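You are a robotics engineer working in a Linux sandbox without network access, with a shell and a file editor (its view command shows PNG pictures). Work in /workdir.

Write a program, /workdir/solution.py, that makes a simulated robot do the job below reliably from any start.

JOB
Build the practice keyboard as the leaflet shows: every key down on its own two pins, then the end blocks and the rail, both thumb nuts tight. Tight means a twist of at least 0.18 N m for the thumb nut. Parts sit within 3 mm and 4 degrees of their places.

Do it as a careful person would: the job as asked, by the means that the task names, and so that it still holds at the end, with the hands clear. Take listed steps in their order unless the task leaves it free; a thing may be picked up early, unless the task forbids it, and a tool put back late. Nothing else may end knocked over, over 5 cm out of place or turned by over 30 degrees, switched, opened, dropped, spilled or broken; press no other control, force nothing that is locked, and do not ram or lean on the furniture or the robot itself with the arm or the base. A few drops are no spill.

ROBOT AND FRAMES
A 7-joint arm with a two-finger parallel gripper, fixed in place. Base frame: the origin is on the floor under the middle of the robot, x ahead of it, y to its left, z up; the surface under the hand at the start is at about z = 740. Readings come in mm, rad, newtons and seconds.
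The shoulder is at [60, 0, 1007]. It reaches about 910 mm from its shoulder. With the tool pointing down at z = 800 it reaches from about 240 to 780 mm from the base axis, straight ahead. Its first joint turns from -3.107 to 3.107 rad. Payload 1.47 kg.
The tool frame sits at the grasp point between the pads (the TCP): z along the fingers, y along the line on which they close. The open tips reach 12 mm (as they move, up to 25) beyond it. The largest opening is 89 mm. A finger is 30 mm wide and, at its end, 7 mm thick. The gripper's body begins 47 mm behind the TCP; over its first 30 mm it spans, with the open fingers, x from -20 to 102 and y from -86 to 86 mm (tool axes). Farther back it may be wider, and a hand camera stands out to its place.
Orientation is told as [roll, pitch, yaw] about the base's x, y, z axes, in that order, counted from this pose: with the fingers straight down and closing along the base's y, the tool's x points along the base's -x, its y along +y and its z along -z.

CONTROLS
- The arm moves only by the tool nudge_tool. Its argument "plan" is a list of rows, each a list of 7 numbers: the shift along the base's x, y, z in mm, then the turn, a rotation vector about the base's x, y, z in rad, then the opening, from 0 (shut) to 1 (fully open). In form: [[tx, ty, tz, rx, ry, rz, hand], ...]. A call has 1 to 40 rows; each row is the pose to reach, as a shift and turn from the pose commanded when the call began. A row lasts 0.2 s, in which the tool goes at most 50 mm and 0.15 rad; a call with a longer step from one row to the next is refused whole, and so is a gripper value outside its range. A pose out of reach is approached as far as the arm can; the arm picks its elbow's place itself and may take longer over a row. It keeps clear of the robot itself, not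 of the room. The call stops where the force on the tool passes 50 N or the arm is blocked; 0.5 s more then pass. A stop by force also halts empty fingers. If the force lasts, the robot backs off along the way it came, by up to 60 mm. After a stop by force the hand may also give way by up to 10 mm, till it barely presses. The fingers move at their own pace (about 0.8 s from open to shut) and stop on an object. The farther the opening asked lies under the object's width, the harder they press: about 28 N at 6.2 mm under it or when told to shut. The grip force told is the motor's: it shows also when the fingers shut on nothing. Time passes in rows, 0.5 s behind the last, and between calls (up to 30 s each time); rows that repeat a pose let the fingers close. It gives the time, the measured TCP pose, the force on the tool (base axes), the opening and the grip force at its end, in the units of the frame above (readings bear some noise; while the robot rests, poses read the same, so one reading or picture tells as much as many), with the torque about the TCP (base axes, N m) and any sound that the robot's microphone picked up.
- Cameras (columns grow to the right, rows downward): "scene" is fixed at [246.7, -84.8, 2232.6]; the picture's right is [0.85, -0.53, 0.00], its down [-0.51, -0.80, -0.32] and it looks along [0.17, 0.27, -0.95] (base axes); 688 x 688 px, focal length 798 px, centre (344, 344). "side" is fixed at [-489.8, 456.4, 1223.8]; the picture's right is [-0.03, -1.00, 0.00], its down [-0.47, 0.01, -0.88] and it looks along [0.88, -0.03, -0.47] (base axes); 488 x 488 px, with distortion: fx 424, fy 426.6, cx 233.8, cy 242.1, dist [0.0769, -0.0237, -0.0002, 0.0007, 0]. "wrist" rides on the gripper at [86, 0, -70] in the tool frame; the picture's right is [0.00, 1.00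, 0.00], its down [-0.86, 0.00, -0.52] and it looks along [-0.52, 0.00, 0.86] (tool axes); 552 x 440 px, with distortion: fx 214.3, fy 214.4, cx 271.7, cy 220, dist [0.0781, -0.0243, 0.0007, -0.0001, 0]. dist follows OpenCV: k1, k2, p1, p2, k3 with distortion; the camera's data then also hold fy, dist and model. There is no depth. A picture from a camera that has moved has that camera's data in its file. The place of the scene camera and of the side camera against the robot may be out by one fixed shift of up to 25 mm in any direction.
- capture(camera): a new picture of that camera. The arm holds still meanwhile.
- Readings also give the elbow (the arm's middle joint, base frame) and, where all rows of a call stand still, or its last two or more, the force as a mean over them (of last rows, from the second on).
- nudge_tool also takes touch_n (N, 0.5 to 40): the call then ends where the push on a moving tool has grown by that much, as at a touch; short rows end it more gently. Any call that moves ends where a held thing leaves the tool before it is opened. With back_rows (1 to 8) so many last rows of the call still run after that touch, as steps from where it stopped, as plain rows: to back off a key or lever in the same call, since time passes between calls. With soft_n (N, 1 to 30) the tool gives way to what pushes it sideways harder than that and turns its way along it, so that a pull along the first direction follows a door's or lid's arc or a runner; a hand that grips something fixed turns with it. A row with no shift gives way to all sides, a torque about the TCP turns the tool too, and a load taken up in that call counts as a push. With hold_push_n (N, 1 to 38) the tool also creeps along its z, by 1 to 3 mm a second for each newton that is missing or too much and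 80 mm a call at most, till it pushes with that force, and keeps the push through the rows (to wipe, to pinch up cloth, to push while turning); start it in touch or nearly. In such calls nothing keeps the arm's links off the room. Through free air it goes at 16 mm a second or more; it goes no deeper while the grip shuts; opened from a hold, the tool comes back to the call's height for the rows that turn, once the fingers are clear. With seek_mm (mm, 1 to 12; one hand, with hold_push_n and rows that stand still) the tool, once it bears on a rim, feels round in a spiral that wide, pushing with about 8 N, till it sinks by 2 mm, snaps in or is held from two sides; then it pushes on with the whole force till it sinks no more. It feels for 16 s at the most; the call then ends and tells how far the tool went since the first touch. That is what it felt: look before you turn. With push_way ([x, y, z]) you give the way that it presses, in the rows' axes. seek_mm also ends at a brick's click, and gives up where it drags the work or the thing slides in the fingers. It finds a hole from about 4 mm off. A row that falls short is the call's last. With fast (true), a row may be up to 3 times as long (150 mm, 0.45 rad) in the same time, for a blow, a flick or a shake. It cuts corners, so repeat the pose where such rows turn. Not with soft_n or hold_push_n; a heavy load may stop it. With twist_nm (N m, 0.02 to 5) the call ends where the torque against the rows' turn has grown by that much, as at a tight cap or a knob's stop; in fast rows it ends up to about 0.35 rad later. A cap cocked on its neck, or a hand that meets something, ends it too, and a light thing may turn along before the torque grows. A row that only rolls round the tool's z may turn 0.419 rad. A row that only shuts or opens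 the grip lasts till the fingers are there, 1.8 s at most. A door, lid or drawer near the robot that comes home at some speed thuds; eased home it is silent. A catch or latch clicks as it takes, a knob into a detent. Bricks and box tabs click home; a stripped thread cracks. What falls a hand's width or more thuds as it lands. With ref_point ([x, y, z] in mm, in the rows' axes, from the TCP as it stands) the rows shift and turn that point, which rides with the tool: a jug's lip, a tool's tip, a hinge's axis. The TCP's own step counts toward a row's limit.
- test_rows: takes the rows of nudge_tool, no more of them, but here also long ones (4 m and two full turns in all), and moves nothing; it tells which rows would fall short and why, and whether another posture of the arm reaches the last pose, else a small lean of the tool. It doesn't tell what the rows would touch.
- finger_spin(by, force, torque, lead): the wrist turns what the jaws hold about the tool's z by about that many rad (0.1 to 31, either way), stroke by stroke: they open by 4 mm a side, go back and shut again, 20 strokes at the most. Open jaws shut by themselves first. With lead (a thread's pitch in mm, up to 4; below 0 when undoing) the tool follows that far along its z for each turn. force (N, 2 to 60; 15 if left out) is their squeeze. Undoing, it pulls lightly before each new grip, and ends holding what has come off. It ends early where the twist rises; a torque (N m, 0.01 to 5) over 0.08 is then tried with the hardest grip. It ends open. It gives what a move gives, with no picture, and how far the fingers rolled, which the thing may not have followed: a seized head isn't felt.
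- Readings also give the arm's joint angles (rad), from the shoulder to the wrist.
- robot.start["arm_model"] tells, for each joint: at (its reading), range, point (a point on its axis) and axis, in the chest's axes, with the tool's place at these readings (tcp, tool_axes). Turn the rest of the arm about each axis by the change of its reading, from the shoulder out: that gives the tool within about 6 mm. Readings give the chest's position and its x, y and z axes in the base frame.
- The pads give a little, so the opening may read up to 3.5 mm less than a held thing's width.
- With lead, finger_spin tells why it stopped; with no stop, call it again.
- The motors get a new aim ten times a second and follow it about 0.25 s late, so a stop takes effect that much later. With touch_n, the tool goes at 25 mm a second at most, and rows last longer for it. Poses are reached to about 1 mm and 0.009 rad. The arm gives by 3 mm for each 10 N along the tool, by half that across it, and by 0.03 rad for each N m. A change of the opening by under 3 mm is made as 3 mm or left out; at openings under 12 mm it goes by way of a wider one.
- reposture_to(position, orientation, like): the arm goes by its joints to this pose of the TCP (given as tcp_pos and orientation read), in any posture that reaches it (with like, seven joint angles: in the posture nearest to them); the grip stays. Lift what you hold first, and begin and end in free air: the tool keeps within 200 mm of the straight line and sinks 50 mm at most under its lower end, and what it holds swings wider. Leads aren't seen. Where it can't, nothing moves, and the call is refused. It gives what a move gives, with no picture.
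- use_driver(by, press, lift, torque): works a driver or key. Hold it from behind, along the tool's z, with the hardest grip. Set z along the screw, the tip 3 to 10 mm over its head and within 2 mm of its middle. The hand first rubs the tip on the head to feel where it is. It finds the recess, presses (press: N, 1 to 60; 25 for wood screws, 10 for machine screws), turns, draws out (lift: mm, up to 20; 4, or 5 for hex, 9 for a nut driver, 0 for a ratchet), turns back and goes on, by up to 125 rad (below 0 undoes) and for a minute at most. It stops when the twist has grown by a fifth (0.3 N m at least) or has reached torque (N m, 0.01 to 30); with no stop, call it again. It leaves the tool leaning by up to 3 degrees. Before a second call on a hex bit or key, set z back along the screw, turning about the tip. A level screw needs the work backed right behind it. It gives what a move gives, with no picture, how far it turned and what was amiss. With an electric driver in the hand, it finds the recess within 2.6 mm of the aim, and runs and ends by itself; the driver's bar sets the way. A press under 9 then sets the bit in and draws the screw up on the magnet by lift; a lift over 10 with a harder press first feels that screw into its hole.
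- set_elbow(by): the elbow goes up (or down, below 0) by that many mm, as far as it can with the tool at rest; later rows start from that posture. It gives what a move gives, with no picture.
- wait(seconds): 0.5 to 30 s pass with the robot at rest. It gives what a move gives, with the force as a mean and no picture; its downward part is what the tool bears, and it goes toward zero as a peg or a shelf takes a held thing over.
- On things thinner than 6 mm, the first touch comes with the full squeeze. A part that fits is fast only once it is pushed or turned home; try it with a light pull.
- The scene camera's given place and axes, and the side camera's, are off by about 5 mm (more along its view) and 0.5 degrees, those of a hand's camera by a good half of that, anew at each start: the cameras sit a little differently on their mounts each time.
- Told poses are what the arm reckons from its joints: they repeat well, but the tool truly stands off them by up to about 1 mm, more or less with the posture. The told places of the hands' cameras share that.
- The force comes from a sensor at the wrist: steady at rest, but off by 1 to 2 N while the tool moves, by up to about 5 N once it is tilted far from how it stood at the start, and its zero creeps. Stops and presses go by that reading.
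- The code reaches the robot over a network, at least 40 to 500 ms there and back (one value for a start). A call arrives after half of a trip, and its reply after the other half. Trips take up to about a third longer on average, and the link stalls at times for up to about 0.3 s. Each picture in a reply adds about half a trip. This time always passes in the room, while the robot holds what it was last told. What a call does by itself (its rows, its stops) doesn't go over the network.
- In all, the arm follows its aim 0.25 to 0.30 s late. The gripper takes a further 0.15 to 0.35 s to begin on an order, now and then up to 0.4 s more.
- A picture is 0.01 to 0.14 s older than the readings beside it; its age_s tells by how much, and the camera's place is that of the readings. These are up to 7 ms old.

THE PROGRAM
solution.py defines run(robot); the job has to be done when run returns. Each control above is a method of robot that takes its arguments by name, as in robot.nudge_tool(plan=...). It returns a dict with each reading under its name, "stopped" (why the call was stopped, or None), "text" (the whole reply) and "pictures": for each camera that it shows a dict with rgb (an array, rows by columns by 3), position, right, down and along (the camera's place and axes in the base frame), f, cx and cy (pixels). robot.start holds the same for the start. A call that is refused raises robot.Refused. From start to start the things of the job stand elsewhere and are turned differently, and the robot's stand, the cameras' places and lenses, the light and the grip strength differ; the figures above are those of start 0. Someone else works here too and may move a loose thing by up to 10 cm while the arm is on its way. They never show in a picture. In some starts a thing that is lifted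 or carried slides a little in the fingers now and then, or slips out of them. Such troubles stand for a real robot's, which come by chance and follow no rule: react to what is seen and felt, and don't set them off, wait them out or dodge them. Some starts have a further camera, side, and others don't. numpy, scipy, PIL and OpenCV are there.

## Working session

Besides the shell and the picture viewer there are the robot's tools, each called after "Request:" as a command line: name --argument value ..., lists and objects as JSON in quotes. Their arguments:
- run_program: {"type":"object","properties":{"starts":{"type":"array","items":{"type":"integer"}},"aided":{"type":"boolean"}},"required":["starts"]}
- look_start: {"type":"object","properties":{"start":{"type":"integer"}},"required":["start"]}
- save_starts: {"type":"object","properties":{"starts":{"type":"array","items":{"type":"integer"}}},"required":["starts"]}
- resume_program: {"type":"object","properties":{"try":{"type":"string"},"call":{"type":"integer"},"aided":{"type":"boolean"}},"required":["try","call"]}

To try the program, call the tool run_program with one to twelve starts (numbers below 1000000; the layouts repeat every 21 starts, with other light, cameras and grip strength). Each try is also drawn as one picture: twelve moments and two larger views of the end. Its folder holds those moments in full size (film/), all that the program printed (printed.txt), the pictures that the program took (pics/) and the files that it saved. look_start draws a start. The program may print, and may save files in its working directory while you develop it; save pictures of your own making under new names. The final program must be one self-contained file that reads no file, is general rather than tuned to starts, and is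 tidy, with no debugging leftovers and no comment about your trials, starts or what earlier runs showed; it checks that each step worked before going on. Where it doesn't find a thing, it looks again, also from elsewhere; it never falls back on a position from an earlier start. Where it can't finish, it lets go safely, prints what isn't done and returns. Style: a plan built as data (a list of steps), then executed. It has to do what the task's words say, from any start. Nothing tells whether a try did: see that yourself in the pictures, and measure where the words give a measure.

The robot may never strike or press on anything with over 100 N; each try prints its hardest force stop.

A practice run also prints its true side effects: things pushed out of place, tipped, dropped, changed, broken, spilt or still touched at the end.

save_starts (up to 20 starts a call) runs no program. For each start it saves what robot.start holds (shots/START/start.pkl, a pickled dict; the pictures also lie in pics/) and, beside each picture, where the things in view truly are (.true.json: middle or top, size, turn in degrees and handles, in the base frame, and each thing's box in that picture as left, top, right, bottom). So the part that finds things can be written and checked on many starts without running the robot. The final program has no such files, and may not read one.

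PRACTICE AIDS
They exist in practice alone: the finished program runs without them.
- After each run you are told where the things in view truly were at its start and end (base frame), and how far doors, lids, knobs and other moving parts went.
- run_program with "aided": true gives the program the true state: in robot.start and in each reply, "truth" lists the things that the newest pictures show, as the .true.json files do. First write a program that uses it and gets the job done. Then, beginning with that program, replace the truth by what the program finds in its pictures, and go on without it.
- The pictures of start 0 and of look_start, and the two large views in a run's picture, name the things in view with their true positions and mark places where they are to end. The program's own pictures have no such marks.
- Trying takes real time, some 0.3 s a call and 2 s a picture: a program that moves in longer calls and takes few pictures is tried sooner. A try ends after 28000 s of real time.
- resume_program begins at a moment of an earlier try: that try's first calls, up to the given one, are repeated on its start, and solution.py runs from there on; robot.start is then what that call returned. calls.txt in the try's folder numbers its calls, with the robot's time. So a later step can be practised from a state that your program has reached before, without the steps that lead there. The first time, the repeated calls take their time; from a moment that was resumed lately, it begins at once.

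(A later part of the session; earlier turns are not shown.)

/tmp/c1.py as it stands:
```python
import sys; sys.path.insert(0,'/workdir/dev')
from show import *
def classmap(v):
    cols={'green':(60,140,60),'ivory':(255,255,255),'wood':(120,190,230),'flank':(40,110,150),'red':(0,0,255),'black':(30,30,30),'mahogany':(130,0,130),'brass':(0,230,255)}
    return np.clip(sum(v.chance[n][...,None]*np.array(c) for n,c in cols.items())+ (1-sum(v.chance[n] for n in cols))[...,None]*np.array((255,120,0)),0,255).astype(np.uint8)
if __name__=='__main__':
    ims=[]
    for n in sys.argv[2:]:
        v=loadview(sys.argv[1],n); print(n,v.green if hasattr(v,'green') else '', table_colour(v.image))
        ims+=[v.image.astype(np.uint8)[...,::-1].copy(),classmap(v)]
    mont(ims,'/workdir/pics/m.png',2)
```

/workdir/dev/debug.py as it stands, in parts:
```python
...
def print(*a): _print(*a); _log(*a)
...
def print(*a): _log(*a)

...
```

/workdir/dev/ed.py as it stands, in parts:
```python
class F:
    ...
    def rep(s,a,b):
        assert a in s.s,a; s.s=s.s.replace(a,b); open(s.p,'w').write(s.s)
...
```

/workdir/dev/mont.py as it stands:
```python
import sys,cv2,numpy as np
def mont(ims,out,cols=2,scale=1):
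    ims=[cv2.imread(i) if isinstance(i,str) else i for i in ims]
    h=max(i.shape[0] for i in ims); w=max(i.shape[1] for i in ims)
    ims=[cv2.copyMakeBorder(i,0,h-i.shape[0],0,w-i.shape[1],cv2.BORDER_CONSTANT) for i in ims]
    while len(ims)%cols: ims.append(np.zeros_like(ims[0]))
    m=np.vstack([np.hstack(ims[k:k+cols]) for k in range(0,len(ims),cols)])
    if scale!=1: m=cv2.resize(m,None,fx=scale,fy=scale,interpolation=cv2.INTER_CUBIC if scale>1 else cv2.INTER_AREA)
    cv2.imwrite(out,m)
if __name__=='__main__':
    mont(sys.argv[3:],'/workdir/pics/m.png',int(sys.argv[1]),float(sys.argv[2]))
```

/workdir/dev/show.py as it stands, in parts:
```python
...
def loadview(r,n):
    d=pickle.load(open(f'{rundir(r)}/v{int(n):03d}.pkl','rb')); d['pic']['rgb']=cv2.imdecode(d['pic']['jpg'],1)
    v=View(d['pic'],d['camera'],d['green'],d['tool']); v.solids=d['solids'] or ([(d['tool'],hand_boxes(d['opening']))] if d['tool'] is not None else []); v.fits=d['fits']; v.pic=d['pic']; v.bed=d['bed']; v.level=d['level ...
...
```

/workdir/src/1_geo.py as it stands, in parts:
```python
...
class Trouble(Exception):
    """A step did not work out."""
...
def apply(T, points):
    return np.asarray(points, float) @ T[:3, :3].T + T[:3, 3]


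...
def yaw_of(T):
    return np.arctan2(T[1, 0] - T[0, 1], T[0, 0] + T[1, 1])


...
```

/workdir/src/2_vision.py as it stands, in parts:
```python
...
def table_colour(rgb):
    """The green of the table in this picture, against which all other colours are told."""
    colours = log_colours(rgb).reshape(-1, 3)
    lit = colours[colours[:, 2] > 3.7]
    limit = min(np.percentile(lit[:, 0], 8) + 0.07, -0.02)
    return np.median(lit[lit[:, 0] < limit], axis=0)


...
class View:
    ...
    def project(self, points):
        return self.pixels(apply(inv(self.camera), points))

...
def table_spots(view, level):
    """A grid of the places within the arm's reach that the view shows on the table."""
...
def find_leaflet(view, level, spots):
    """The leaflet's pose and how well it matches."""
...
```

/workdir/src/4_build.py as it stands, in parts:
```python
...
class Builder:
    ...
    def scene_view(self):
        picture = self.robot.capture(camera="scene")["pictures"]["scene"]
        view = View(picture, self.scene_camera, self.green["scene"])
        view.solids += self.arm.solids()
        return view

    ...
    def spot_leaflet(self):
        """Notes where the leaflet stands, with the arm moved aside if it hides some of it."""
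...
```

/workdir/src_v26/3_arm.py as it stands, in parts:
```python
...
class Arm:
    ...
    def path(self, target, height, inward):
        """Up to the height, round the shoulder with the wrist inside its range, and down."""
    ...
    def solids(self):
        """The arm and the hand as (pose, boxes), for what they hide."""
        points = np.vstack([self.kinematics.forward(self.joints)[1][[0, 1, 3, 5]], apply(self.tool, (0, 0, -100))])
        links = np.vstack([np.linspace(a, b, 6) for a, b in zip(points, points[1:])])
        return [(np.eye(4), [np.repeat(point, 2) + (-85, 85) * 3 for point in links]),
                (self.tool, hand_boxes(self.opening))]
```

View /workdir/pics/m.png

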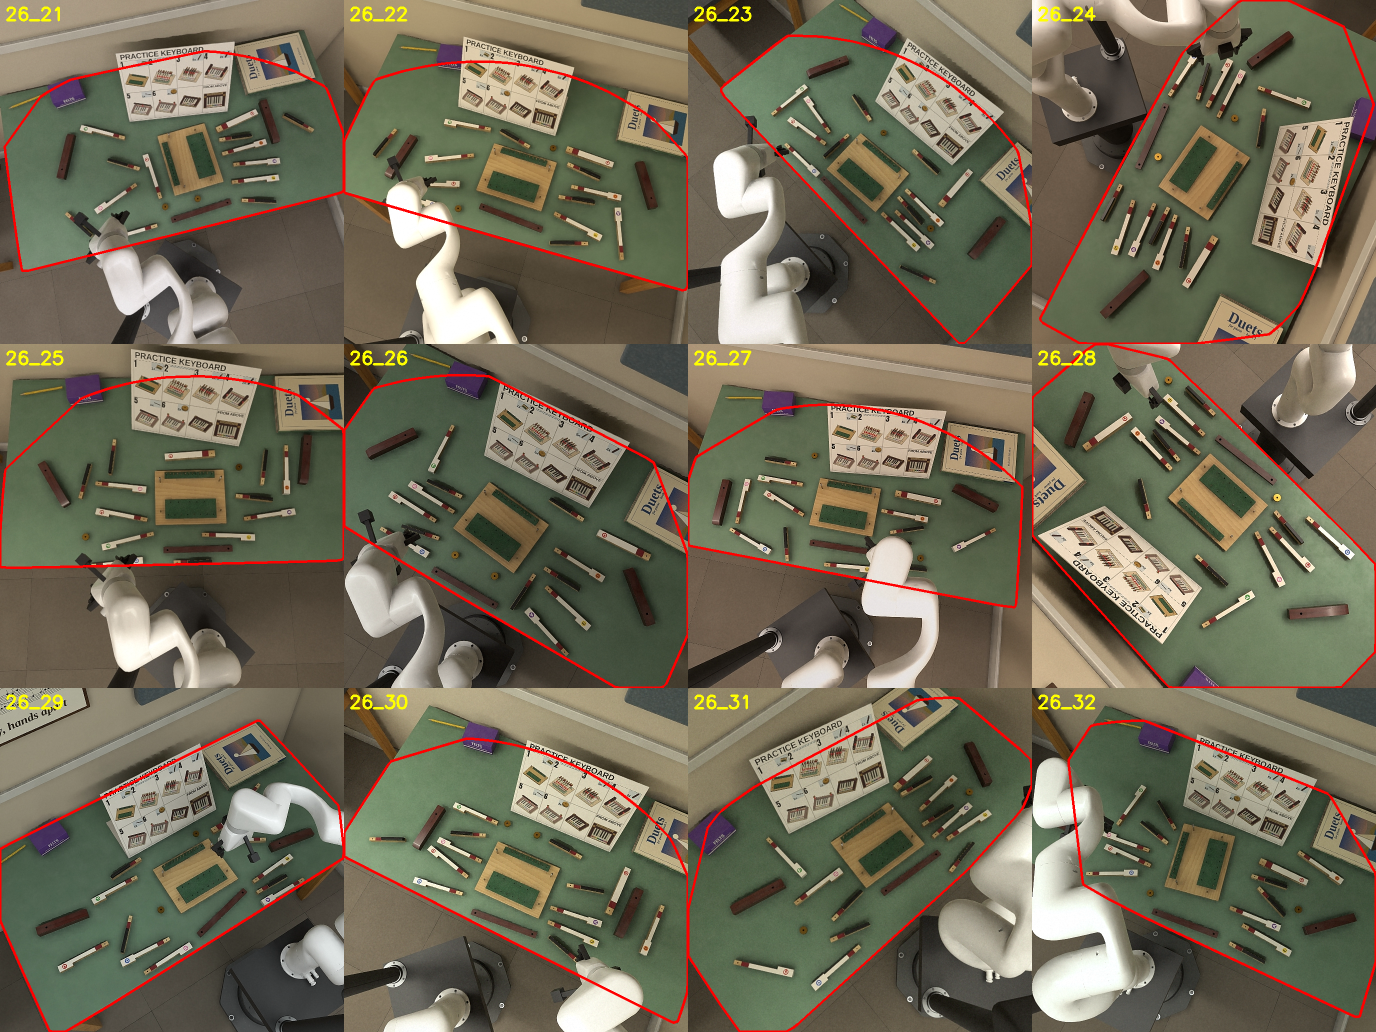

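```bash
cd /workdir && python3 - <<'E'
import sys; sys.path.insert(0,'dev')
from ed import F
f=F(4)
f.rep('''        self.table = None                                   # a grid of spots on the table
''','''        self.table = np.zeros((0, 2))                       # a grid of the spots that were seen to be on the table
''')
f.rep('''        view.solids += self.arm.solids()
        return view
''','''        view.solids += self.arm.solids()
        self.table = np.unique(np.vstack([self.table, table_spots(view, self.level)]), axis=0)
        if not len(self.table):
            raise Trouble("the table is not to be seen")
        return view
''')
f.rep('''        self.table = table_spots(self.scene_view(), self.level)
        self.spot_leaflet()
        beds = []
''','''        self.spot_leaflet()
        beds = []
''')
f.rep('''        self.table = table_spots(self.scene_view(), self.level)
        self.spot_leaflet()
''','''        self.table = self.table[:0]
        self.spot_leaflet()
''')
E
grep -n "self.table" src/4_build.py | cut -c1-150; python3 dev/build.py debug && awk 'length>120' src/*.py; cat dev/short.py
```

```text
80:        self.table = np.zeros((0, 2))                       # a grid of the spots that were seen to be on the table
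101:        table[cells(self.table)] = 1
110:        covered = self.table_map() * ~self.ever_free
112:        return cv2.dilate(cv2.erode(covered, np.ones((13, 13))), np.ones((23, 23)))[cells(self.table)] > 0
118:        things = [(on_level(self.table, self.level), np.where(self.clutter(), "any", "green")),
140:        self.table = np.unique(np.vstack([self.table, table_spots(view, self.level)]), axis=0)
141:        if not len(self.table):
163:        middle = self.kinematics.polar(pose(np.r_[self.table.mean(0), 0]))[0]
181:            beds += search(scene, KEY_BED, self.level, self.table)[:1]
191:        self.table = self.table[:0]
199:            score, leaflet = find_leaflet(scene, self.level, self.table[(self.table % 24 == 8).all(1)])
208:            self.remember(scene, self.table)
305:            self.remember(scene, self.table)
308:            self.remember(self.wrist_view(), self.table, [shape])
410:            strength[cells(self.table)] = clues.for_any_of(shape, on_level(self.table, self.level + 10))
412:            strength = cv2.GaussianBlur(np.maximum(strength, 0), (0, 0), blur)[cells(self.table)]
414:                spot = self.table[strength.argmax()]
415:                strength[norm(self.table - spot, axis=1) < 150] = 0
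422:        spots = self.table[norm(self.table - near[:2, 3], axis=1) < 230]
704:        spots = self.table if near is None else self.table[norm(self.table - near[:2, 3], axis=1) < 170]
729:        radii = norm(self.table - self.kinematics.shoulder[:2], axis=1)
730:        middles = self.table[(radii > 330) & (radii < farthest) & self.free[cells(self.table)]
731:                             & (self.table % (2 * GRID) == 0).all(1)]
739:        inland = cv2.distanceTransform(self.table_map(), cv2.DIST_L2, 5)[cells(places[:, :2])] * GRID
import sys,glob,re,collections
for r in sys.argv[1:]:
  r,_,s=r.partition('_')
  for d in sorted(glob.glob(f'/workdir/runs/{int(r):03d}_start{s or "*"}')):
    L=open(d+'/log.txt').read().split('\n'); cur='survey'; out=collections.OrderedDict(); seats=[]; nuts=[]; miss=0
    for l in L:
        t=None
        if l.startswith('== step'): cur=re.sub(r'== step (?:key )?(.*) call (\d+).*',r'\1@\2',l)
        elif l.startswith('   seat'): seats.append([float(x) for x in l.split()[-3:]])
        elif 'reached' in l:
            miss+=l.split()[3]!='0'
            if int(l.split()[3])==5: t='k5'
        elif 'fingers rolled' in l: nuts.append(re.sub(r".*rolled: ([-\d.]*).*",r"\1",l)[:3].rstrip('.')+'T'*('torque asked' in l))
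        elif 'TROUBLE' in l: t='DROP' if 'left the tool' in l else re.sub(r".*\(['\"](.*)['\"],\).*",r"\1",l)[:48]
        elif 'NOTE found' in l: t='f'+l.split()[2]+'='+re.search(r' (-?\d\.\d+) \[',l)[1]
        elif 'NOTE stock' in l: t='stock'+l.split()[-1]
        elif 'REFUSED' in l: t='refused'
        elif l.startswith('      !') and re.search('force on the tool passed|blocked|50 N|crack',l): t='FORCE '+l.strip()[:90]
        if t: out.setdefault(cur,[]).append(t)
    a=seats or [[0,0,0]]
    print(d.split('/')[-1],'|',L[-2][:40],'| seats',len(seats),max(x[0] for x in a),min(x[1] for x in a),min(x[2] for x in a),max(x[2] for x in a),'| retries',miss,'| nuts',' '.join(nuts))
    for k,v in out.items(): print('    ',k+':',', '.join(v)[:400])
```

Request:
run_program --starts '[33,34,35,36,37,38,39,40,41,50,110,115]'

```text
start 33: the program ran to its end; ended at 1390 s after 605 calls; force stops 0; side effects: none; picture: runs/028_start33/film.png
truly, at the start (base frame, mm): key bed middle [472.0, 337.0, 776.0], turned -132.0 degrees; red dot piano key middle [205.0, 496.0, 750.0], turned 12.0 degrees; orange dot piano key middle [643.0, 192.0, 750.0], turned 44.0 degrees; yellow dot piano key middle [506.0, 47.0, 750.0], turned 45.0 degrees; green dot piano key middle [281.0, 589.0, 750.0], turned -128.0 degrees; blue dot piano key middle [158.0, 393.0, 750.0], turned -127.0 degrees; purple dot piano key middle [573.0, 50.0, 750.0], turned 51.0 degrees; pink dot piano key middle [111.0, 768.0, 750.0], turned -73.0 degrees; wide red dot piano key middle [715.0, 210.0, 750.0], turned 48.0 degrees; black piano key middle [83.0, 540.0, 755.0], turned -39.0 degrees; black piano key middle [318.0, 691.0, 755.0], turned -12.0 degrees; black piano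 key middle [505.0, -48.0, 755.0], turned -102.0 degrees; black piano key middle [778.0, 259.0, 755.0], turned -144.0 degrees; black piano key middle [606.0, 172.0, 755.0], turned 43.0 degrees; end block middle [141.0, 665.0, 755.0], turned -47.0 degrees; end block middle [760.0, 31.0, 755.0], turned -39.0 degrees
truly, at the end (base frame, mm): key bed middle [472.0, 338.0, 776.0], turned -132.0 degrees; red dot piano key middle [527.0, 399.0, 772.0], turned -132.0 degrees; orange dot piano key middle [511.0, 382.0, 772.0], turned -132.0 degrees; yellow dot piano key middle [496.0, 364.0, 772.0], turned -132.0 degrees; green dot piano key middle [479.0, 347.0, 772.0], turned -132.0 degrees; blue dot piano key middle [464.0, 329.0, 772.0], turned -132.0 degrees; purple dot piano key middle [448.0, 311.0, 772.0], turned -132.0 degrees; pink dot piano key middle [433.0, 294.0, 772.0], turned -132.0 degrees; wide red dot piano key middle [417.0, 277.0, 772.0], turned -132.0 degrees; black piano key middle [521.0, 353.0, 777.0], turned -132.0 degrees; black piano key middle [475.0, 303.0, 777.0], turned -132.0 degrees; black piano key middle [457.0, 283.0, 777.0], turned -132.0 degrees; black piano key middle [493.0, 323.0, 777.0], turned -132.0 degrees; black piano key middle [540.0, 374.0, 777.0], turned -132.0 degrees; end block middle [545.0, 420.0, 770.0], turned -132.0 degrees; end block middle [398.0, 257.0, 770.0], turned -132.0 degrees

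start 34: the program ran to its end; ended at 2566 s after 976 calls; force stops 0; side effects: none; picture: runs/028_start34/film.png
truly, at the start (base frame, mm): key bed middle [537.0, -43.0, 776.0], turned 86.0 degrees; red dot piano key middle [435.0, 220.0, 750.0], turned -177.0 degrees; orange dot piano key middle [602.0, -326.0, 750.0], turned -166.0 degrees; yellow dot piano key middle [338.0, -314.0, 750.0], turned -4.0 degrees; green dot piano key middle [578.0, 235.0, 750.0], turned -9.0 degrees; blue dot piano key middle [265.0, 215.0, 750.0], turned 179.0 degrees; purple dot piano key middle [397.0, -318.0, 750.0], turned -2.0 degrees; pink dot piano key middle [334.0, 338.0, 750.0], turned 2.0 degrees; wide red dot piano key middle [801.0, -305.0, 750.0], turned 69.0 degrees; black piano key middle [615.0, 491.0, 755.0], turned 19.0 degrees; black piano key middle [495.0, 232.0, 755.0], turned 163.0 degrees; black piano key middle [283.0, -341.0, 755.0], turned 3.0 degrees; black piano key middle [526.0, -483.0, 755.0], turned -62.0 degrees; black piano key middle [501.0, -299.0, 755.0], turned 33.0 degrees; end block middle [542.0, 366.0, 755.0], turned -90.0 degrees; end block middle [609.0, -564.0, 755.0], turned -88.0 degrees
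truly, at the end (base frame, mm): key bed middle [537.0, -42.0, 776.0], turned 85.0 degrees; red dot piano key middle [531.0, -124.0, 772.0], turned 85.0 degrees; orange dot piano key middle [533.0, -101.0, 772.0], turned 85.0 degrees; yellow dot piano key middle [535.0, -78.0, 772.0], turned 85.0 degrees; green dot piano key middle [537.0, -54.0, 772.0], turned 85.0 degrees; blue dot piano key middle [538.0, -31.0, 772.0], turned 85.0 degrees; purple dot piano key middle [540.0, -7.0, 772.0], turned 85.0 degrees; pink dot piano key middle [542.0, 16.0, 772.0], turned 85.0 degrees; wide red dot piano key middle [544.0, 40.0, 772.0], turned 85.0 degrees; black piano key middle [516.0, 10.0, 777.0], turned 86.0 degrees; black piano key middle [506.0, -113.0, 777.0], turned 86.0 degrees; black piano key middle [511.0, -43.0, 777.0], turned 85.0 degrees; black piano key middle [514.0, -17.0, 777.0], turned 86.0 degrees; black piano key middle [508.0, -85.0, 777.0], turned 85.0 degrees; end block middle [529.0, -152.0, 770.0], turned 86.0 degrees; end block middle [547.0, 67.0, 770.0], turned 85.0 degrees

start 35: the program ran to its end; ended at 1466 s after 608 calls; force stops 0; side effects: none; picture: runs/028_start35/film.png
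truly, at the start (base frame, mm): key bed middle [475.0, -200.0, 776.0], turned -90.0 degrees; red dot piano key middle [400.0, 108.0, 750.0], turned 179.0 degrees; orange dot piano key middle [505.0, -452.0, 750.0], turned -1.0 degrees; yellow dot piano key middle [652.0, -460.0, 750.0], turned -177.0 degrees; green dot piano key middle [690.0, 196.0, 750.0], turned -91.0 degrees; blue dot piano key middle [277.0, 97.0, 750.0], turned 174.0 degrees; purple dot piano key middle [408.0, -502.0, 750.0], turned -2.0 degrees; pink dot piano key middle [457.0, 161.0, 750.0], turned -173.0 degrees; wide red dot piano key middle [588.0, -469.0, 750.0], turned 5.0 degrees; black piano key middle [344.0, 112.0, 755.0], turned -16.0 degrees; black piano key middle [549.0, 59.0, 755.0], turned 175.0 degrees; black piano key middle [459.0, -614.0, 755.0], turned -179.0 degrees; black piano key middle [466.0, -423.0, 755.0], turned -3.0 degrees; black piano key middle [308.0, -531.0, 755.0], turned 42.0 degrees; end block middle [418.0, 360.0, 755.0], turned 44.0 degrees; end block middle [576.0, -680.0, 755.0], turned 69.0 degrees
truly, at the end (base frame, mm): key bed middle [475.0, -200.0, 776.0], turned -90.0 degrees; red dot piano key middle [475.0, -118.0, 772.0], turned -90.0 degrees; orange dot piano key middle [475.0, -141.0, 772.0], turned -91.0 degrees; yellow dot piano key middle [475.0, -165.0, 772.0], turned -90.0 degrees; green dot piano key middle [475.0, -188.0, 772.0], turned -90.0 degrees; blue dot piano key middle [475.0, -212.0, 772.0], turned -90.0 degrees; purple dot piano key middle [475.0, -235.0, 772.0], turned -91.0 degrees; pink dot piano key middle [475.0, -258.0, 772.0], turned -91.0 degrees; wide red dot piano key middle [475.0, -282.0, 772.0],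 turned -90.0 degrees; black piano key middle [501.0, -197.0, 777.0], turned -90.0 degrees; black piano key middle [502.0, -155.0, 777.0], turned -91.0 degrees; black piano key middle [500.0, -250.0, 777.0], turned -91.0 degrees; black piano key middle [502.0, -127.0, 777.0], turned -90.0 degrees; black piano key middle [501.0, -224.0, 777.0], turned -90.0 degrees; end block middle [474.0, -310.0, 770.0], turned -91.0 degrees; end block middle [475.0, -90.0, 770.0], turned -90.0 degrees

start 36: the program ran to its end; ended at 1352 s after 579 calls; force stops 0; side effects: none; picture: runs/028_start36/film.png
truly, at the start (base frame, mm): key bed middle [295.0, 422.0, 776.0], turned -53.0 degrees; red dot piano key middle [64.0, 564.0, 750.0], turned -134.0 degrees; orange dot piano key middle [606.0, 36.0, 750.0], turned -42.0 degrees; yellow dot piano key middle [400.0, 153.0, 750.0], turned 45.0 degrees; green dot piano key middle [146.0, 681.0, 750.0], turned -142.0 degrees; blue dot piano key middle [22.0, 439.0, 750.0], turned -138.0 degrees; purple dot piano key middle [448.0, 203.0, 750.0], turned 63.0 degrees; pink dot piano key middle [107.0, 640.0, 750.0], turned -139.0 degrees; wide red dot piano key middle [577.0, 337.0, 750.0], turned 45.0 degrees; black piano key middle [30.0, 515.0, 755.0], turned -147.0 degrees; black piano key middle [282.0, 822.0, 755.0], turned -33.0 degrees; black piano key middle [424.0, 43.0, 755.0], turned -141.0 degrees; black piano key middle [478.0, 281.0, 755.0], turned 51.0 degrees; black piano key middle [640.0, 364.0, 755.0], turned 50.0 degrees; end block middle [-73.0, 743.0, 755.0], turned -79.0 degrees; end block middle [607.0, 163.0, 755.0], turned -43.0 degrees
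truly, at the end (base frame, mm): key bed middle [295.0, 422.0, 776.0], turned -53.0 degrees; red dot piano key middle [245.0, 488.0, 772.0], turned -53.0 degrees; orange dot piano key middle [260.0, 469.0, 772.0], turned -53.0 degrees; yellow dot piano key middle [274.0, 450.0, 772.0], turned -53.0 degrees; green dot piano key middle [288.0, 431.0, 772.0], turned -53.0 degrees; blue dot piano key middle [302.0, 413.0, 772.0], turned -53.0 degrees; purple dot piano key middle [316.0, 394.0, 772.0], turned -53.0 degrees; pink dot piano key middle [330.0, 376.0, 772.0], turned -53.0 degrees; wide red dot piano key middle [344.0, 356.0, 772.0], turned -53.0 degrees; black piano key middle [289.0, 474.0, 777.0], turned -53.0 degrees; black piano key middle [330.0, 419.0, 777.0], turned -53.0 degrees; black piano key middle [346.0, 398.0, 777.0], turned -53.0 degrees; black piano key middle [272.0, 496.0, 777.0], turned -53.0 degrees; black piano key middle [314.0, 440.0, 777.0], turned -53.0 degrees; end block middle [360.0, 334.0, 770.0], turned -53.0 degrees; end block middle [229.0, 511.0, 770.0], turned -53.0 degrees

start 37: the program ran to its end; ended at 1296 s after 537 calls; force stops 0; side effects: none; picture: runs/028_start37/film.png
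truly, at the start (base frame, mm): key bed middle [496.0, 19.0, 776.0], turned -92.0 degrees; red dot piano key middle [409.0, 281.0, 750.0], turned 177.0 degrees; orange dot piano key middle [240.0, -169.0, 750.0], turned 6.0 degrees; yellow dot piano key middle [361.0, -290.0, 750.0], turned -12.0 degrees; green dot piano key middle [596.0, 269.0, 750.0], turned -176.0 degrees; blue dot piano key middle [284.0, 306.0, 750.0], turned -12.0 degrees; purple dot piano key middle [487.0, -282.0, 750.0], turned -6.0 degrees; pink dot piano key middle [470.0, 265.0, 750.0], turned -174.0 degrees; wide red dot piano key middle [437.0, -479.0, 750.0], turned 117.0 degrees; black piano key middle [354.0, 229.0, 755.0], turned 178.0 degrees; black piano key middle [534.0, 263.0, 755.0], turned -167.0 degrees; black piano key middle [298.0, -296.0, 755.0], turned -5.0 degrees; black piano key middle [567.0, -244.0, 755.0], turned -26.0 degrees; black piano key middle [423.0, -231.0, 755.0], turned -2.0 degrees; end block middle [538.0, 455.0, 755.0], turned 121.0 degrees; end block middle [609.0, -421.0, 755.0], turned -28.0 degrees
truly, at the end (base frame, mm): key bed middle [496.0, 19.0, 776.0], turned -93.0 degrees; red dot piano key middle [500.0, 101.0, 772.0], turned -93.0 degrees; orange dot piano key middle [499.0, 77.0, 772.0], turned -93.0 degrees; yellow dot piano key middle [498.0, 54.0, 772.0], turned -93.0 degrees; green dot piano key middle [497.0, 30.0, 772.0], turned -93.0 degrees; blue dot piano key middle [496.0, 7.0, 772.0], turned -93.0 degrees; purple dot piano key middle [494.0, -16.0, 772.0], turned -93.0 degrees; pink dot piano key middle [493.0, -40.0, 772.0], turned -93.0 degrees; wide red dot piano key middle [492.0, -64.0, 772.0], turned -93.0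 degrees; black piano key middle [525.0, 62.0, 777.0], turned -93.0 degrees; black piano key middle [526.0, 90.0, 777.0], turned -93.0 degrees; black piano key middle [520.0, -33.0, 777.0], turned -93.0 degrees; black piano key middle [522.0, -6.0, 777.0], turned -93.0 degrees; black piano key middle [522.0, 20.0, 777.0], turned -93.0 degrees; end block middle [502.0, 129.0, 770.0], turned -93.0 degrees; end block middle [491.0, -92.0, 770.0], turned -93.0 degrees

start 38: the program ran to its end; ended at 1364 s after 598 calls; force stops 0; side effects: none; picture: runs/028_start38/film.png
truly, at the start (base frame, mm): key bed middle [260.0, -421.0, 776.0], turned -132.0 degrees; red dot piano key middle [404.0, -165.0, 750.0], turned 135.0 degrees; orange dot piano key middle [83.0, -623.0, 750.0], turned -32.0 degrees; yellow dot piano key middle [-7.0, -489.0, 750.0], turned -48.0 degrees; green dot piano key middle [626.0, -368.0, 750.0], turned 122.0 degrees; blue dot piano key middle [460.0, -16.0, 750.0], turned 118.0 degrees; purple dot piano key middle [11.0, -538.0, 750.0], turned -47.0 degrees; pink dot piano key middle [452.0, -196.0, 750.0], turned 140.0 degrees; wide red dot piano key middle [153.0, -699.0, 750.0], turned -46.0 degrees; black piano key middle [331.0, -160.0, 755.0], turned -64.0 degrees; black piano key middle [470.0, -328.0, 755.0], turned 174.0 degrees; black piano key middle [-23.0, -443.0, 755.0], turned -41.0 degrees; black piano key middle [132.0, -660.0, 755.0], turned -50.0 degrees; black piano key middle [60.0, -553.0, 755.0], turned -42.0 degrees; end block middle [655.0, -101.0, 755.0], turned -8.0 degrees; end block middle [-82.0, -698.0, 755.0], turned -136.0 degrees
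truly, at the end (base frame, mm): key bed middle [260.0, -421.0, 776.0], turned -132.0 degrees; red dot piano key middle [316.0, -361.0, 772.0], turned -133.0 degrees; orange dot piano key middle [300.0, -378.0, 772.0], turned -133.0 degrees; yellow dot piano key middle [285.0, -395.0, 772.0], turned -133.0 degrees; green dot piano key middle [269.0, -412.0, 772.0], turned -132.0 degrees; blue dot piano key middle [252.0, -430.0, 772.0], turned -133.0 degrees; purple dot piano key middle [237.0, -447.0, 772.0], turned -133.0 degrees; pink dot piano key middle [221.0, -464.0, 772.0], turned -133.0 degrees; wide red dot piano key middle [205.0, -482.0, 772.0], turned -132.0 degrees; black piano key middle [283.0, -436.0, 777.0], turned -133.0 degrees; black piano key middle [329.0, -385.0, 777.0], turned -132.0 degrees; black piano key middle [246.0, -476.0, 777.0], turned -133.0 degrees; black piano key middle [264.0, -457.0, 777.0], turned -133.0 degrees; black piano key middle [310.0, -406.0, 777.0], turned -132.0 degrees; end block middle [187.0, -502.0, 770.0], turned -133.0 degrees; end block middle [335.0, -339.0, 770.0], turned -132.0 degrees

start 39: the program ran to its end; ended at 1683 s after 704 calls; force stops 0; side effects: none; picture: runs/028_start39/film.png
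truly, at the start (base frame, mm): key bed middle [475.0, 0.0, 776.0], turned -90.0 degrees; red dot piano key middle [398.0, 293.0, 750.0], turned -179.0 degrees; orange dot piano key middle [518.0, -279.0, 750.0], turned 9.0 degrees; yellow dot piano key middle [349.0, -289.0, 750.0], turned -7.0 degrees; green dot piano key middle [638.0, 318.0, 750.0], turned -8.0 degrees; blue dot piano key middle [269.0, 307.0, 750.0], turned -12.0 degrees; purple dot piano key middle [425.0, -276.0, 750.0], turned 8.0 degrees; pink dot piano key middle [449.0, 281.0, 750.0], turned -177.0 degrees; wide red dot piano key middle [591.0, -285.0, 750.0], turned -7.0 degrees; black piano key middle [346.0, 259.0, 755.0], turned 11.0 degrees; black piano key middle [562.0, 336.0, 755.0], turned 158.0 degrees; black piano key middle [281.0, -216.0, 755.0], turned -2.0 degrees; black piano key middle [590.0, -519.0, 755.0], turned -110.0 degrees; black piano key middle [501.0, -156.0, 755.0], turned -89.0 degrees; end block middle [469.0, 478.0, 755.0], turned 103.0 degrees; end block middle [520.0, -426.0, 755.0], turned -94.0 degrees
truly, at the end (base frame, mm): key bed middle [475.0, 0.0, 776.0], turned -90.0 degrees; red dot piano key middle [475.0, 82.0, 772.0], turned -90.0 degrees; orange dot piano key middle [475.0, 59.0, 772.0], turned -90.0 degrees; yellow dot piano key middle [475.0, 35.0, 772.0], turned -90.0 degrees; green dot piano key middle [475.0, 12.0, 772.0], turned -90.0 degrees; blue dot piano key middle [475.0, -12.0, 772.0], turned -90.0 degrees; purple dot piano key middle [475.0, -35.0, 772.0], turned -90.0 degrees; pink dot piano key middle [475.0, -58.0, 772.0], turned -90.0 degrees; wide red dot piano key middle [474.0, -83.0, 772.0], turned -90.0 degrees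; black piano key middle [501.0, 45.0, 777.0], turned -90.0 degrees; black piano key middle [501.0, -23.0, 777.0], turned -90.0 degrees; black piano key middle [502.0, 73.0, 777.0], turned -90.0 degrees; black piano key middle [501.0, -51.0, 777.0], turned -90.0 degrees; black piano key middle [502.0, 3.0, 777.0], turned -90.0 degrees; end block middle [474.0, -110.0, 770.0], turned -91.0 degrees; end block middle [475.0, 110.0, 770.0], turned -90.0 degrees

start 40: the program ran to its end; ended at 1422 s after 591 calls; force stops 0; side effects: none; picture: runs/028_start40/film.png
truly, at the start (base frame, mm): key bed middle [418.0, 401.0, 776.0], turned -49.0 degrees; red dot piano key middle [164.0, 524.0, 750.0], turned -142.0 degrees; orange dot piano key middle [623.0, 234.0, 750.0], turned 45.0 degrees; yellow dot piano key middle [492.0, 81.0, 750.0], turned -144.0 degrees; green dot piano key middle [304.0, 658.0, 750.0], turned 118.0 degrees; blue dot piano key middle [81.0, 484.0, 750.0], turned 34.0 degrees; purple dot piano key middle [576.0, 116.0, 750.0], turned 50.0 degrees; pink dot piano key middle [248.0, 762.0, 750.0], turned -55.0 degrees; wide red dot piano key middle [693.0, 288.0, 750.0], turned 73.0 degrees; black piano key middle [-44.0, 620.0, 755.0], turned -99.0 degrees; black piano key middle [195.0, 575.0, 755.0], turned -145.0 degrees; black piano key middle [420.0, 70.0, 755.0], turned 51.0 degrees; black piano key middle [767.0, 149.0, 755.0], turned -37.0 degrees; black piano key middle [589.0, 196.0, 755.0], turned 35.0 degrees; end block middle [118.0, 813.0, 755.0], turned -44.0 degrees; end block middle [720.0, -10.0, 755.0], turned 116.0 degrees
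truly, at the end (base frame, mm): key bed middle [418.0, 401.0, 776.0], turned -49.0 degrees; red dot piano key middle [364.0, 463.0, 772.0], turned -49.0 degrees; orange dot piano key middle [379.0, 445.0, 772.0], turned -49.0 degrees; yellow dot piano key middle [396.0, 428.0, 772.0], turned -49.0 degrees; green dot piano key middle [411.0, 410.0, 772.0], turned -49.0 degrees; blue dot piano key middle [426.0, 392.0, 772.0], turned -49.0 degrees; purple dot piano key middle [442.0, 374.0, 772.0], turned -49.0 degrees; pink dot piano key middle [457.0, 357.0, 772.0], turned -49.0 degrees; wide red dot piano key middle [473.0, 340.0, 772.0], turned -49.0 degrees; black piano key middle [472.0, 381.0, 777.0], turned -49.0 degrees; black piano key middle [409.0, 452.0, 777.0], turned -49.0 degrees; black piano key middle [436.0, 421.0, 777.0], turned -49.0 degrees; black piano key middle [454.0, 401.0, 777.0], turned -49.0 degrees; black piano key middle [390.0, 473.0, 777.0], turned -49.0 degrees; end block middle [346.0, 484.0, 770.0], turned -49.0 degrees; end block middle [491.0, 318.0, 770.0], turned -49.0 degrees

start 41: the program ran to its end; ended at 1513 s after 634 calls; force stops 0; side effects: none; picture: runs/028_start41/film.png
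truly, at the start (base frame, mm): key bed middle [398.0, -322.0, 776.0], turned -139.0 degrees; red dot piano key middle [633.0, 76.0, 750.0], turned 115.0 degrees; orange dot piano key middle [243.0, -545.0, 750.0], turned -48.0 degrees; yellow dot piano key middle [6.0, -562.0, 750.0], turned 127.0 degrees; green dot piano key middle [866.0, -126.0, 750.0], turned 74.0 degrees; blue dot piano key middle [459.0, -37.0, 750.0], turned 135.0 degrees; purple dot piano key middle [203.0, -493.0, 750.0], turned 143.0 degrees; pink dot piano key middle [614.0, -108.0, 750.0], turned 126.0 degrees; wide red dot piano key middle [417.0, -545.0, 750.0], turned 125.0 degrees; black piano key middle [785.0, -238.0, 755.0], turned -72.0 degrees; black piano key middle [639.0, -241.0, 755.0], turned 152.0 degrees; black piano key middle [28.0, -438.0, 755.0], turned 147.0 degrees; black piano key middle [308.0, -566.0, 755.0], turned -47.0 degrees; black piano key middle [126.0, -302.0, 755.0], turned 136.0 degrees; end block middle [768.0, 33.0, 755.0], turned 131.0 degrees; end block middle [102.0, -726.0, 755.0], turned -94.0 degrees
truly, at the end (base frame, mm): key bed middle [396.0, -322.0, 776.0], turned -140.0 degrees; red dot piano key middle [460.0, -270.0, 772.0], turned -140.0 degrees; orange dot piano key middle [441.0, -284.0, 772.0], turned -140.0 degrees; yellow dot piano key middle [423.0, -299.0, 772.0], turned -141.0 degrees; green dot piano key middle [405.0, -314.0, 772.0], turned -141.0 degrees; blue dot piano key middle [387.0, -329.0, 772.0], turned -141.0 degrees; purple dot piano key middle [369.0, -344.0, 772.0], turned -141.0 degrees; pink dot piano key middle [351.0, -359.0, 772.0], turned -141.0 degrees; wide red dot piano key middle [332.0, -374.0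, 772.0], turned -140.0 degrees; black piano key middle [374.0, -374.0, 777.0], turned -141.0 degrees; black piano key middle [469.0, -296.0, 777.0], turned -141.0 degrees; black piano key middle [394.0, -357.0, 777.0], turned -141.0 degrees; black piano key middle [447.0, -314.0, 777.0], turned -140.0 degrees; black piano key middle [415.0, -340.0, 777.0], turned -140.0 degrees; end block middle [310.0, -391.0, 770.0], turned -141.0 degrees; end block middle [481.0, -251.0, 770.0], turned -141.0 degrees

start 50: the program ran to its end; ended at 1451 s after 597 calls; force stops 0; side effects: none; picture: runs/028_start50/film.png
truly, at the start (base frame, mm): key bed middle [524.0, 135.0, 776.0], turned -90.0 degrees; red dot piano key middle [465.0, 640.0, 750.0], turned 177.0 degrees; orange dot piano key middle [550.0, -104.0, 750.0], turned 150.0 degrees; yellow dot piano key middle [384.0, -132.0, 750.0], turned 4.0 degrees; green dot piano key middle [628.0, 427.0, 750.0], turned 179.0 degrees; blue dot piano key middle [367.0, 444.0, 750.0], turned 176.0 degrees; purple dot piano key middle [293.0, -112.0, 750.0], turned 179.0 degrees; pink dot piano key middle [300.0, 391.0, 750.0], turned 1.0 degrees; wide red dot piano key middle [646.0, -120.0, 750.0], turned 0.0 degrees; black piano key middle [685.0, 350.0, 755.0], turned -175.0 degrees; black piano key middle [457.0, 473.0, 755.0], turned -132.0 degrees; black piano key middle [337.0, -92.0, 755.0], turned -2.0 degrees; black piano key middle [706.0, -257.0, 755.0], turned -160.0 degrees; black piano key middle [583.0, -304.0, 755.0], turned 63.0 degrees; end block middle [617.0, 651.0, 755.0], turned -9.0 degrees; end block middle [447.0, -273.0, 755.0], turned -9.0 degrees
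truly, at the end (base frame, mm): key bed middle [524.0, 134.0, 776.0], turned -90.0 degrees; red dot piano key middle [524.0, 216.0, 772.0], turned -90.0 degrees; orange dot piano key middle [524.0, 193.0, 772.0], turned -90.0 degrees; yellow dot piano key middle [524.0, 169.0, 772.0], turned -90.0 degrees; green dot piano key middle [524.0, 146.0, 772.0], turned -90.0 degrees; blue dot piano key middle [524.0, 122.0, 772.0], turned -90.0 degrees; purple dot piano key middle [524.0, 99.0, 772.0], turned -90.0 degrees; pink dot piano key middle [524.0, 76.0, 772.0], turned -90.0 degrees; wide red dot piano key middle [524.0, 52.0, 772.0], turned -90.0 degrees; black piano key middle [550.0, 84.0, 777.0], turned -90.0 degrees; black piano key middle [550.0, 179.0, 777.0], turned -90.0 degrees; black piano key middle [550.0, 207.0, 777.0], turned -90.0 degrees; black piano key middle [550.0, 138.0, 777.0], turned -90.0 degrees; black piano key middle [550.0, 110.0, 777.0], turned -90.0 degrees; end block middle [523.0, 24.0, 770.0], turned -90.0 degrees; end block middle [523.0, 245.0, 770.0], turned -90.0 degrees

start 110: the program crashed; ended at 123 s after 50 calls; force stops 0; side effects: none; picture: runs/028_start110/film.png
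truly, at the start (base frame, mm): key bed middle [500.0, 115.0, 776.0], turned -97.0 degrees; red dot piano key middle [404.0, 415.0, 750.0], turned 177.0 degrees; orange dot piano key middle [518.0, -178.0, 750.0], turned -3.0 degrees; yellow dot piano key middle [371.0, -209.0, 750.0], turned -13.0 degrees; green dot piano key middle [642.0, 440.0, 750.0], turned -84.0 degrees; blue dot piano key middle [292.0, 376.0, 750.0], turned 0.0 degrees; purple dot piano key middle [273.0, -189.0, 750.0], turned 163.0 degrees; pink dot piano key middle [470.0, 376.0, 750.0], turned 178.0 degrees; wide red dot piano key middle [651.0, -281.0, 750.0], turned -177.0 degrees; black piano key middle [345.0, 345.0, 755.0], turned -169.0 degrees; black piano key middle [517.0, 355.0, 755.0], turned -176.0 degrees; black piano key middle [345.0, -59.0, 755.0], turned -95.0 degrees; black piano key middle [664.0, -53.0, 755.0], turned 176.0 degrees; black piano key middle [445.0, -152.0, 755.0], turned -3.0 degrees; end block middle [567.0, 610.0, 755.0], turned -123.0 degrees; end block middle [522.0, -399.0, 755.0], turned 138.0 degrees
truly, at the end (base frame, mm): key bed middle [500.0, 115.0, 776.0], turned -97.0 degrees; red dot piano key middle [404.0, 415.0, 750.0], turned 177.0 degrees; orange dot piano key middle [518.0, -178.0, 750.0], turned -3.0 degrees; yellow dot piano key middle [371.0, -209.0, 750.0], turned -13.0 degrees; green dot piano key middle [642.0, 440.0, 750.0], turned -84.0 degrees; blue dot piano key middle [292.0, 376.0, 750.0], turned 0.0 degrees; purple dot piano key middle [273.0, -189.0, 750.0], turned 163.0 degrees; pink dot piano key middle [470.0, 376.0, 750.0], turned 178.0 degrees; wide red dot piano key middle [651.0, -281.0, 750.0], turned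 -177.0 degrees; black piano key middle [345.0, 345.0, 755.0], turned -169.0 degrees; black piano key middle [517.0, 355.0, 755.0], turned -176.0 degrees; black piano key middle [345.0, -59.0, 755.0], turned -95.0 degrees; black piano key middle [664.0, -53.0, 755.0], turned 176.0 degrees; black piano key middle [445.0, -152.0, 755.0], turned -3.0 degrees; end block middle [567.0, 610.0, 755.0], turned -123.0 degrees; end block middle [522.0, -399.0, 755.0], turned 138.0 degrees
Traceback (most recent call last):
  File "solution.py", line 2147, in run
    if builder.persist("survey", builder.survey):
       ~~~~~~~~~~~~~~~^^^^^^^^^^^^^^^^^^^^^^^^^^
  File "solution.py", line 2095, in persist
    job()
    ~~~^^
  File "solution.py", line 1292, in survey
    self.take_stock()
    ~~~~~~~~~~~~~~~^^
  File "solution.py", line 2273, in _ts2
    _log('      NOTE leaflet',np.round(self.leaflet[:2,3]).tolist(),round(np.degrees(yaw_of(self.leaflet))),'cam',np.round(self.scene_camera[:3,3]-self.robot.start['pictures']['scene']['position']).tolist())
                                       ~~~~~~~~~~~~^^^^^^
TypeError: 'NoneType' object is not subscriptable

start 115: the program ran to its end; ended at 1356 s after 617 calls; force stops 0; side effects: none; picture: runs/028_start115/film.png
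truly, at the start (base frame, mm): key bed middle [403.0, 380.0, 776.0], turned -49.0 degrees; red dot piano key middle [-37.0, 714.0, 750.0], turned -8.0 degrees; orange dot piano key middle [615.0, 169.0, 750.0], turned 48.0 degrees; yellow dot piano key middle [491.0, 58.0, 750.0], turned 38.0 degrees; green dot piano key middle [333.0, 695.0, 750.0], turned -42.0 degrees; blue dot piano key middle [-20.0, 484.0, 750.0], turned -135.0 degrees; purple dot piano key middle [507.0, 118.0, 750.0], turned 46.0 degrees; pink dot piano key middle [230.0, 569.0, 750.0], turned 43.0 degrees; wide red dot piano key middle [695.0, 262.0, 750.0], turned 48.0 degrees; black piano key middle [90.0, 452.0, 755.0], turned 27.0 degrees; black piano key middle [176.0, 468.0, 755.0], turned 50.0 degrees; black piano key middle [372.0, 85.0, 755.0], turned 54.0 degrees; black piano key middle [639.0, 248.0, 755.0], turned 36.0 degrees; black piano key middle [525.0, 168.0, 755.0], turned 37.0 degrees; end block middle [183.0, 768.0, 755.0], turned -146.0 degrees; end block middle [751.0, 19.0, 755.0], turned 111.0 degrees
truly, at the end (base frame, mm): key bed middle [402.0, 377.0, 776.0], turned -50.0 degrees; red dot piano key middle [349.0, 441.0, 772.0], turned -50.0 degrees; orange dot piano key middle [364.0, 423.0, 772.0], turned -50.0 degrees; yellow dot piano key middle [380.0, 404.0, 772.0], turned -50.0 degrees; green dot piano key middle [394.0, 386.0, 772.0], turned -50.0 degrees; blue dot piano key middle [410.0, 368.0, 772.0], turned -50.0 degrees; purple dot piano key middle [425.0, 350.0, 772.0], turned -50.0 degrees; pink dot piano key middle [440.0, 332.0, 772.0], turned -50.0 degrees; wide red dot piano key middle [455.0, 315.0, 772.0], turned -50.0 degrees; black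 piano key middle [454.0, 356.0, 777.0], turned -50.0 degrees; black piano key middle [375.0, 450.0, 777.0], turned -50.0 degrees; black piano key middle [437.0, 376.0, 777.0], turned -50.0 degrees; black piano key middle [420.0, 396.0, 777.0], turned -50.0 degrees; black piano key middle [393.0, 428.0, 777.0], turned -50.0 degrees; end block middle [330.0, 461.0, 770.0], turned -49.0 degrees; end block middle [472.0, 293.0, 770.0], turned -50.0 degrees
```

```bash
cd /workdir && cp -r src src_v28
python3 dev/short.py 28; cat > /tmp/c12.py <<'E'
import sys; sys.path.insert(0,'/workdir/dev')
from show import *
from c1 import classmap
v=loadview('28_110',2); tb=table_spots(v,740); s,T=find_leaflet(v,740,tb[(tb%24==8).all(1)]); print(s,T[:2,3],np.degrees(yaw_of(T)),table_colour(v.image))
im=v.image.astype(np.uint8)[...,::-1].copy()
cv2.polylines(im,[v.project(apply(T,[(-212,0,0),(212,0,0),(212,152,260),(-212,152,260)])).round().astype(np.int32)],True,(255,0,255),1)
mont([im,classmap(v)],'/workdir/pics/m.png',2)
E
python3 /tmp/c12.py
```

```text
028_start110 |     view 25 scene_views t 122.3 call 50 | seats 0 0 0 0 0 | retries 0 | nuts 
028_start115 | The keyboard is built. | seats 18 1.67 0.63 -1.3 0.1 | retries 2 | nuts 18 15 3.5T 0.0T 10 15 12T 0.0T
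     G@175: it is no longer where it was seen
028_start33 | The keyboard is built. | seats 18 1.04 0.62 -0.7 0.4 | retries 0 | nuts 18 15 3.1T 0.0T 18 15 3.8T 0.0T
028_start34 | The keyboard is built. | seats 18 1.3 0.73 -1.0 0.2 | retries 10 | nuts 18 15 3.8T 0.0T 18 15 3.8T 0.0T
     survey: stock18
     high C@226: DROP, f65=2.06
     C sharp@286: DROP, f81=2.24, f91=1.23
     G sharp@426: DROP, f119=2.25, f129=1.16
     right end block@603: it has turned in the fingers, f178=1.89, it has turned in the fingers, f192=1.96
     right thumb nut@842: DROP, f223=1.91, refused, f233=2.39, DROP, f241=0.81, f245=2.39
028_start35 | The keyboard is built. | seats 18 1.16 0.68 -0.7 0.3 | retries 4 | nuts 18 15 4.3T 0.0T 19 15 2.5T 0.0T
028_start36 | The keyboard is built. | seats 18 0.99 0.63 -0.8 0.1 | retries 3 | nuts 18 16 3.5T 0.0T 18 15 4.2T 0.0T
028_start37 | The keyboard is built. | seats 18 1.19 0.78 -1.1 0.4 | retries 1 | nuts 18 15 3.8T 0.0T 19 15 3.8T 3.9T
     survey: stock20
028_start38 | The keyboard is built. | seats 18 1.44 0.69 -0.4 0.5 | retries 8 | nuts 18 16 2.5T 0.0T 19 15 3.5T 0.0T
     survey: refused
     right thumb nut@524: k5
028_start39 | The keyboard is built. | seats 18 1.3 0.65 -0.5 0.4 | retries 0 | nuts 18 15 3.8T 0.0T 18 15 3.7T 0.0T
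     survey: stock19
     C sharp@243: DROP, f74=1.74, DROP, f80=1.2, f84=1.45, DROP, f90=2.16, f97=2.17, DROP, f106=1.33
     G sharp@461: DROP, f133=1.32
028_start40 | The keyboard is built. | seats 18 1.77 0.58 -1.2 0.1 | retries 2 | nuts 18 15 3.6T 0.0T 19 15 3.1T 0.0T
     C@25: it is no longer where it was seen
028_start41 | The keyboard is built. | seats 18 1.63 0.62 -0.9 0.2 | retries 3 | nuts 19 15 3.1T 7.5T 19 15 2.5T 4.7T
     survey: refused, stock19
028_start50 | The keyboard is built. | seats 18 1.13 0.59 -0.5 0.1 | retries 0 | nuts 19 15 2.5T 0.0T 19 15 3.1T 4.1T
     survey: stock19
0.6238074143581559 [533.94181847 243.34310395] -38.70864055824569 [-0.14261937 -0.27582622  4.8411407 ]
```

View /workdir/pics/m.png

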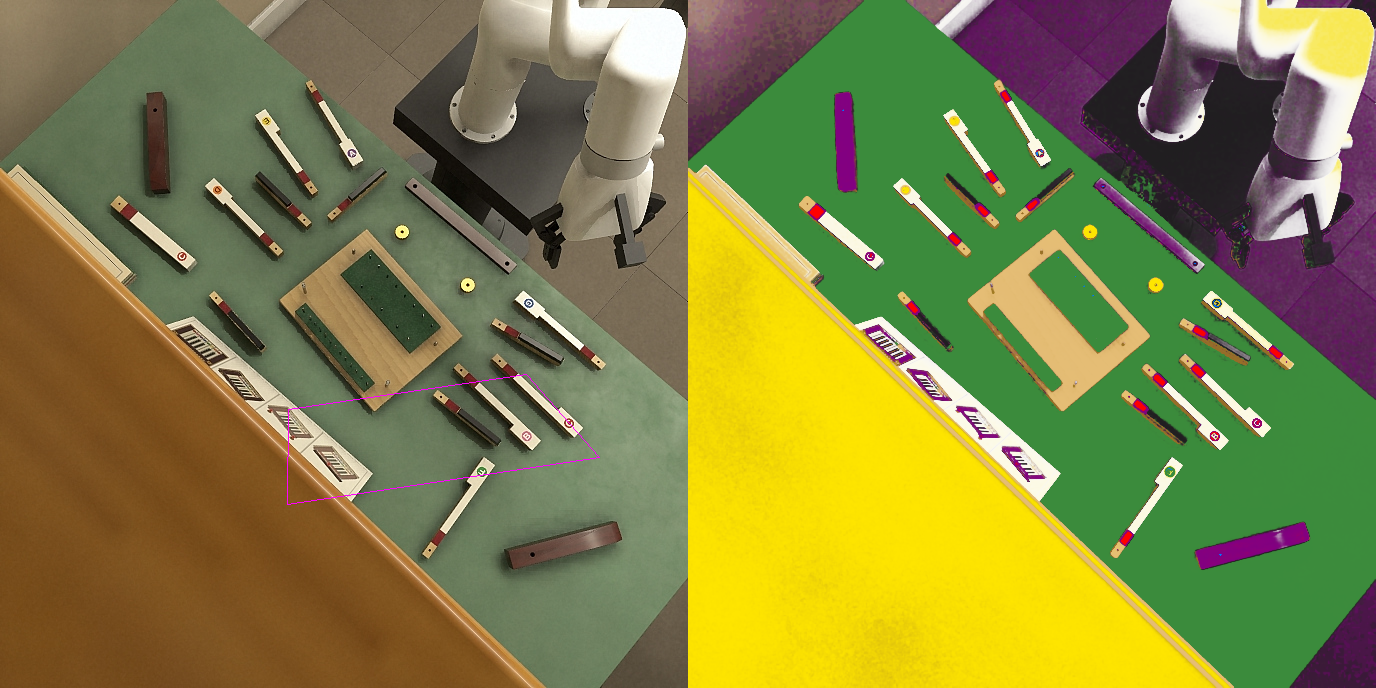

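Request:
save_starts --starts '[200,201,202,203,204,205,206,207,208,209,210,211,212,213,214,215,216,217,218,219]'

```text
shots/200: start.pkl, pics/000_scene.true.json, pics/000_wrist.true.json, pics/000_side.true.json
shots/201: start.pkl, pics/000_scene.true.json, pics/000_wrist.true.json, pics/000_side.true.json
shots/202: start.pkl, pics/000_scene.true.json, pics/000_wrist.true.json, pics/000_side.true.json
shots/203: start.pkl, pics/000_scene.true.json, pics/000_wrist.true.json, pics/000_side.true.json
shots/204: start.pkl, pics/000_scene.true.json, pics/000_wrist.true.json, pics/000_side.true.json
shots/205: start.pkl, pics/000_scene.true.json, pics/000_wrist.true.json, pics/000_side.true.json
shots/206: start.pkl, pics/000_scene.true.json, pics/000_wrist.true.json, pics/000_side.true.json
shots/207: start.pkl, pics/000_scene.true.json, pics/000_wrist.true.json, pics/000_side.true.json
shots/208: start.pkl, pics/000_scene.true.json, pics/000_wrist.true.json, pics/000_side.true.json
shots/209: start.pkl, pics/000_scene.true.json, pics/000_wrist.true.json, pics/000_side.true.json
shots/210: start.pkl, pics/000_scene.true.json, pics/000_wrist.true.json, pics/000_side.true.json
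shots/211: start.pkl, pics/000_scene.true.json, pics/000_wrist.true.json, pics/000_side.true.json
shots/212: start.pkl, pics/000_scene.true.json, pics/000_wrist.true.json, pics/000_side.true.json
shots/213: start.pkl, pics/000_scene.true.json, pics/000_wrist.true.json, pics/000_side.true.json
shots/214: start.pkl, pics/000_scene.true.json, pics/000_wrist.true.json, pics/000_side.true.json
shots/215: start.pkl, pics/000_scene.true.json, pics/000_wrist.true.json, pics/000_side.true.json
shots/216: start.pkl, pics/000_scene.true.json, pics/000_wrist.true.json, pics/000_side.true.json
shots/217: start.pkl, pics/000_scene.true.json, pics/000_wrist.true.json, pics/000_side.true.json
shots/218: start.pkl, pics/000_scene.true.json, pics/000_wrist.true.json, pics/000_side.true.json
shots/219: start.pkl, pics/000_scene.true.json, pics/000_wrist.true.json, pics/000_side.true.json
```

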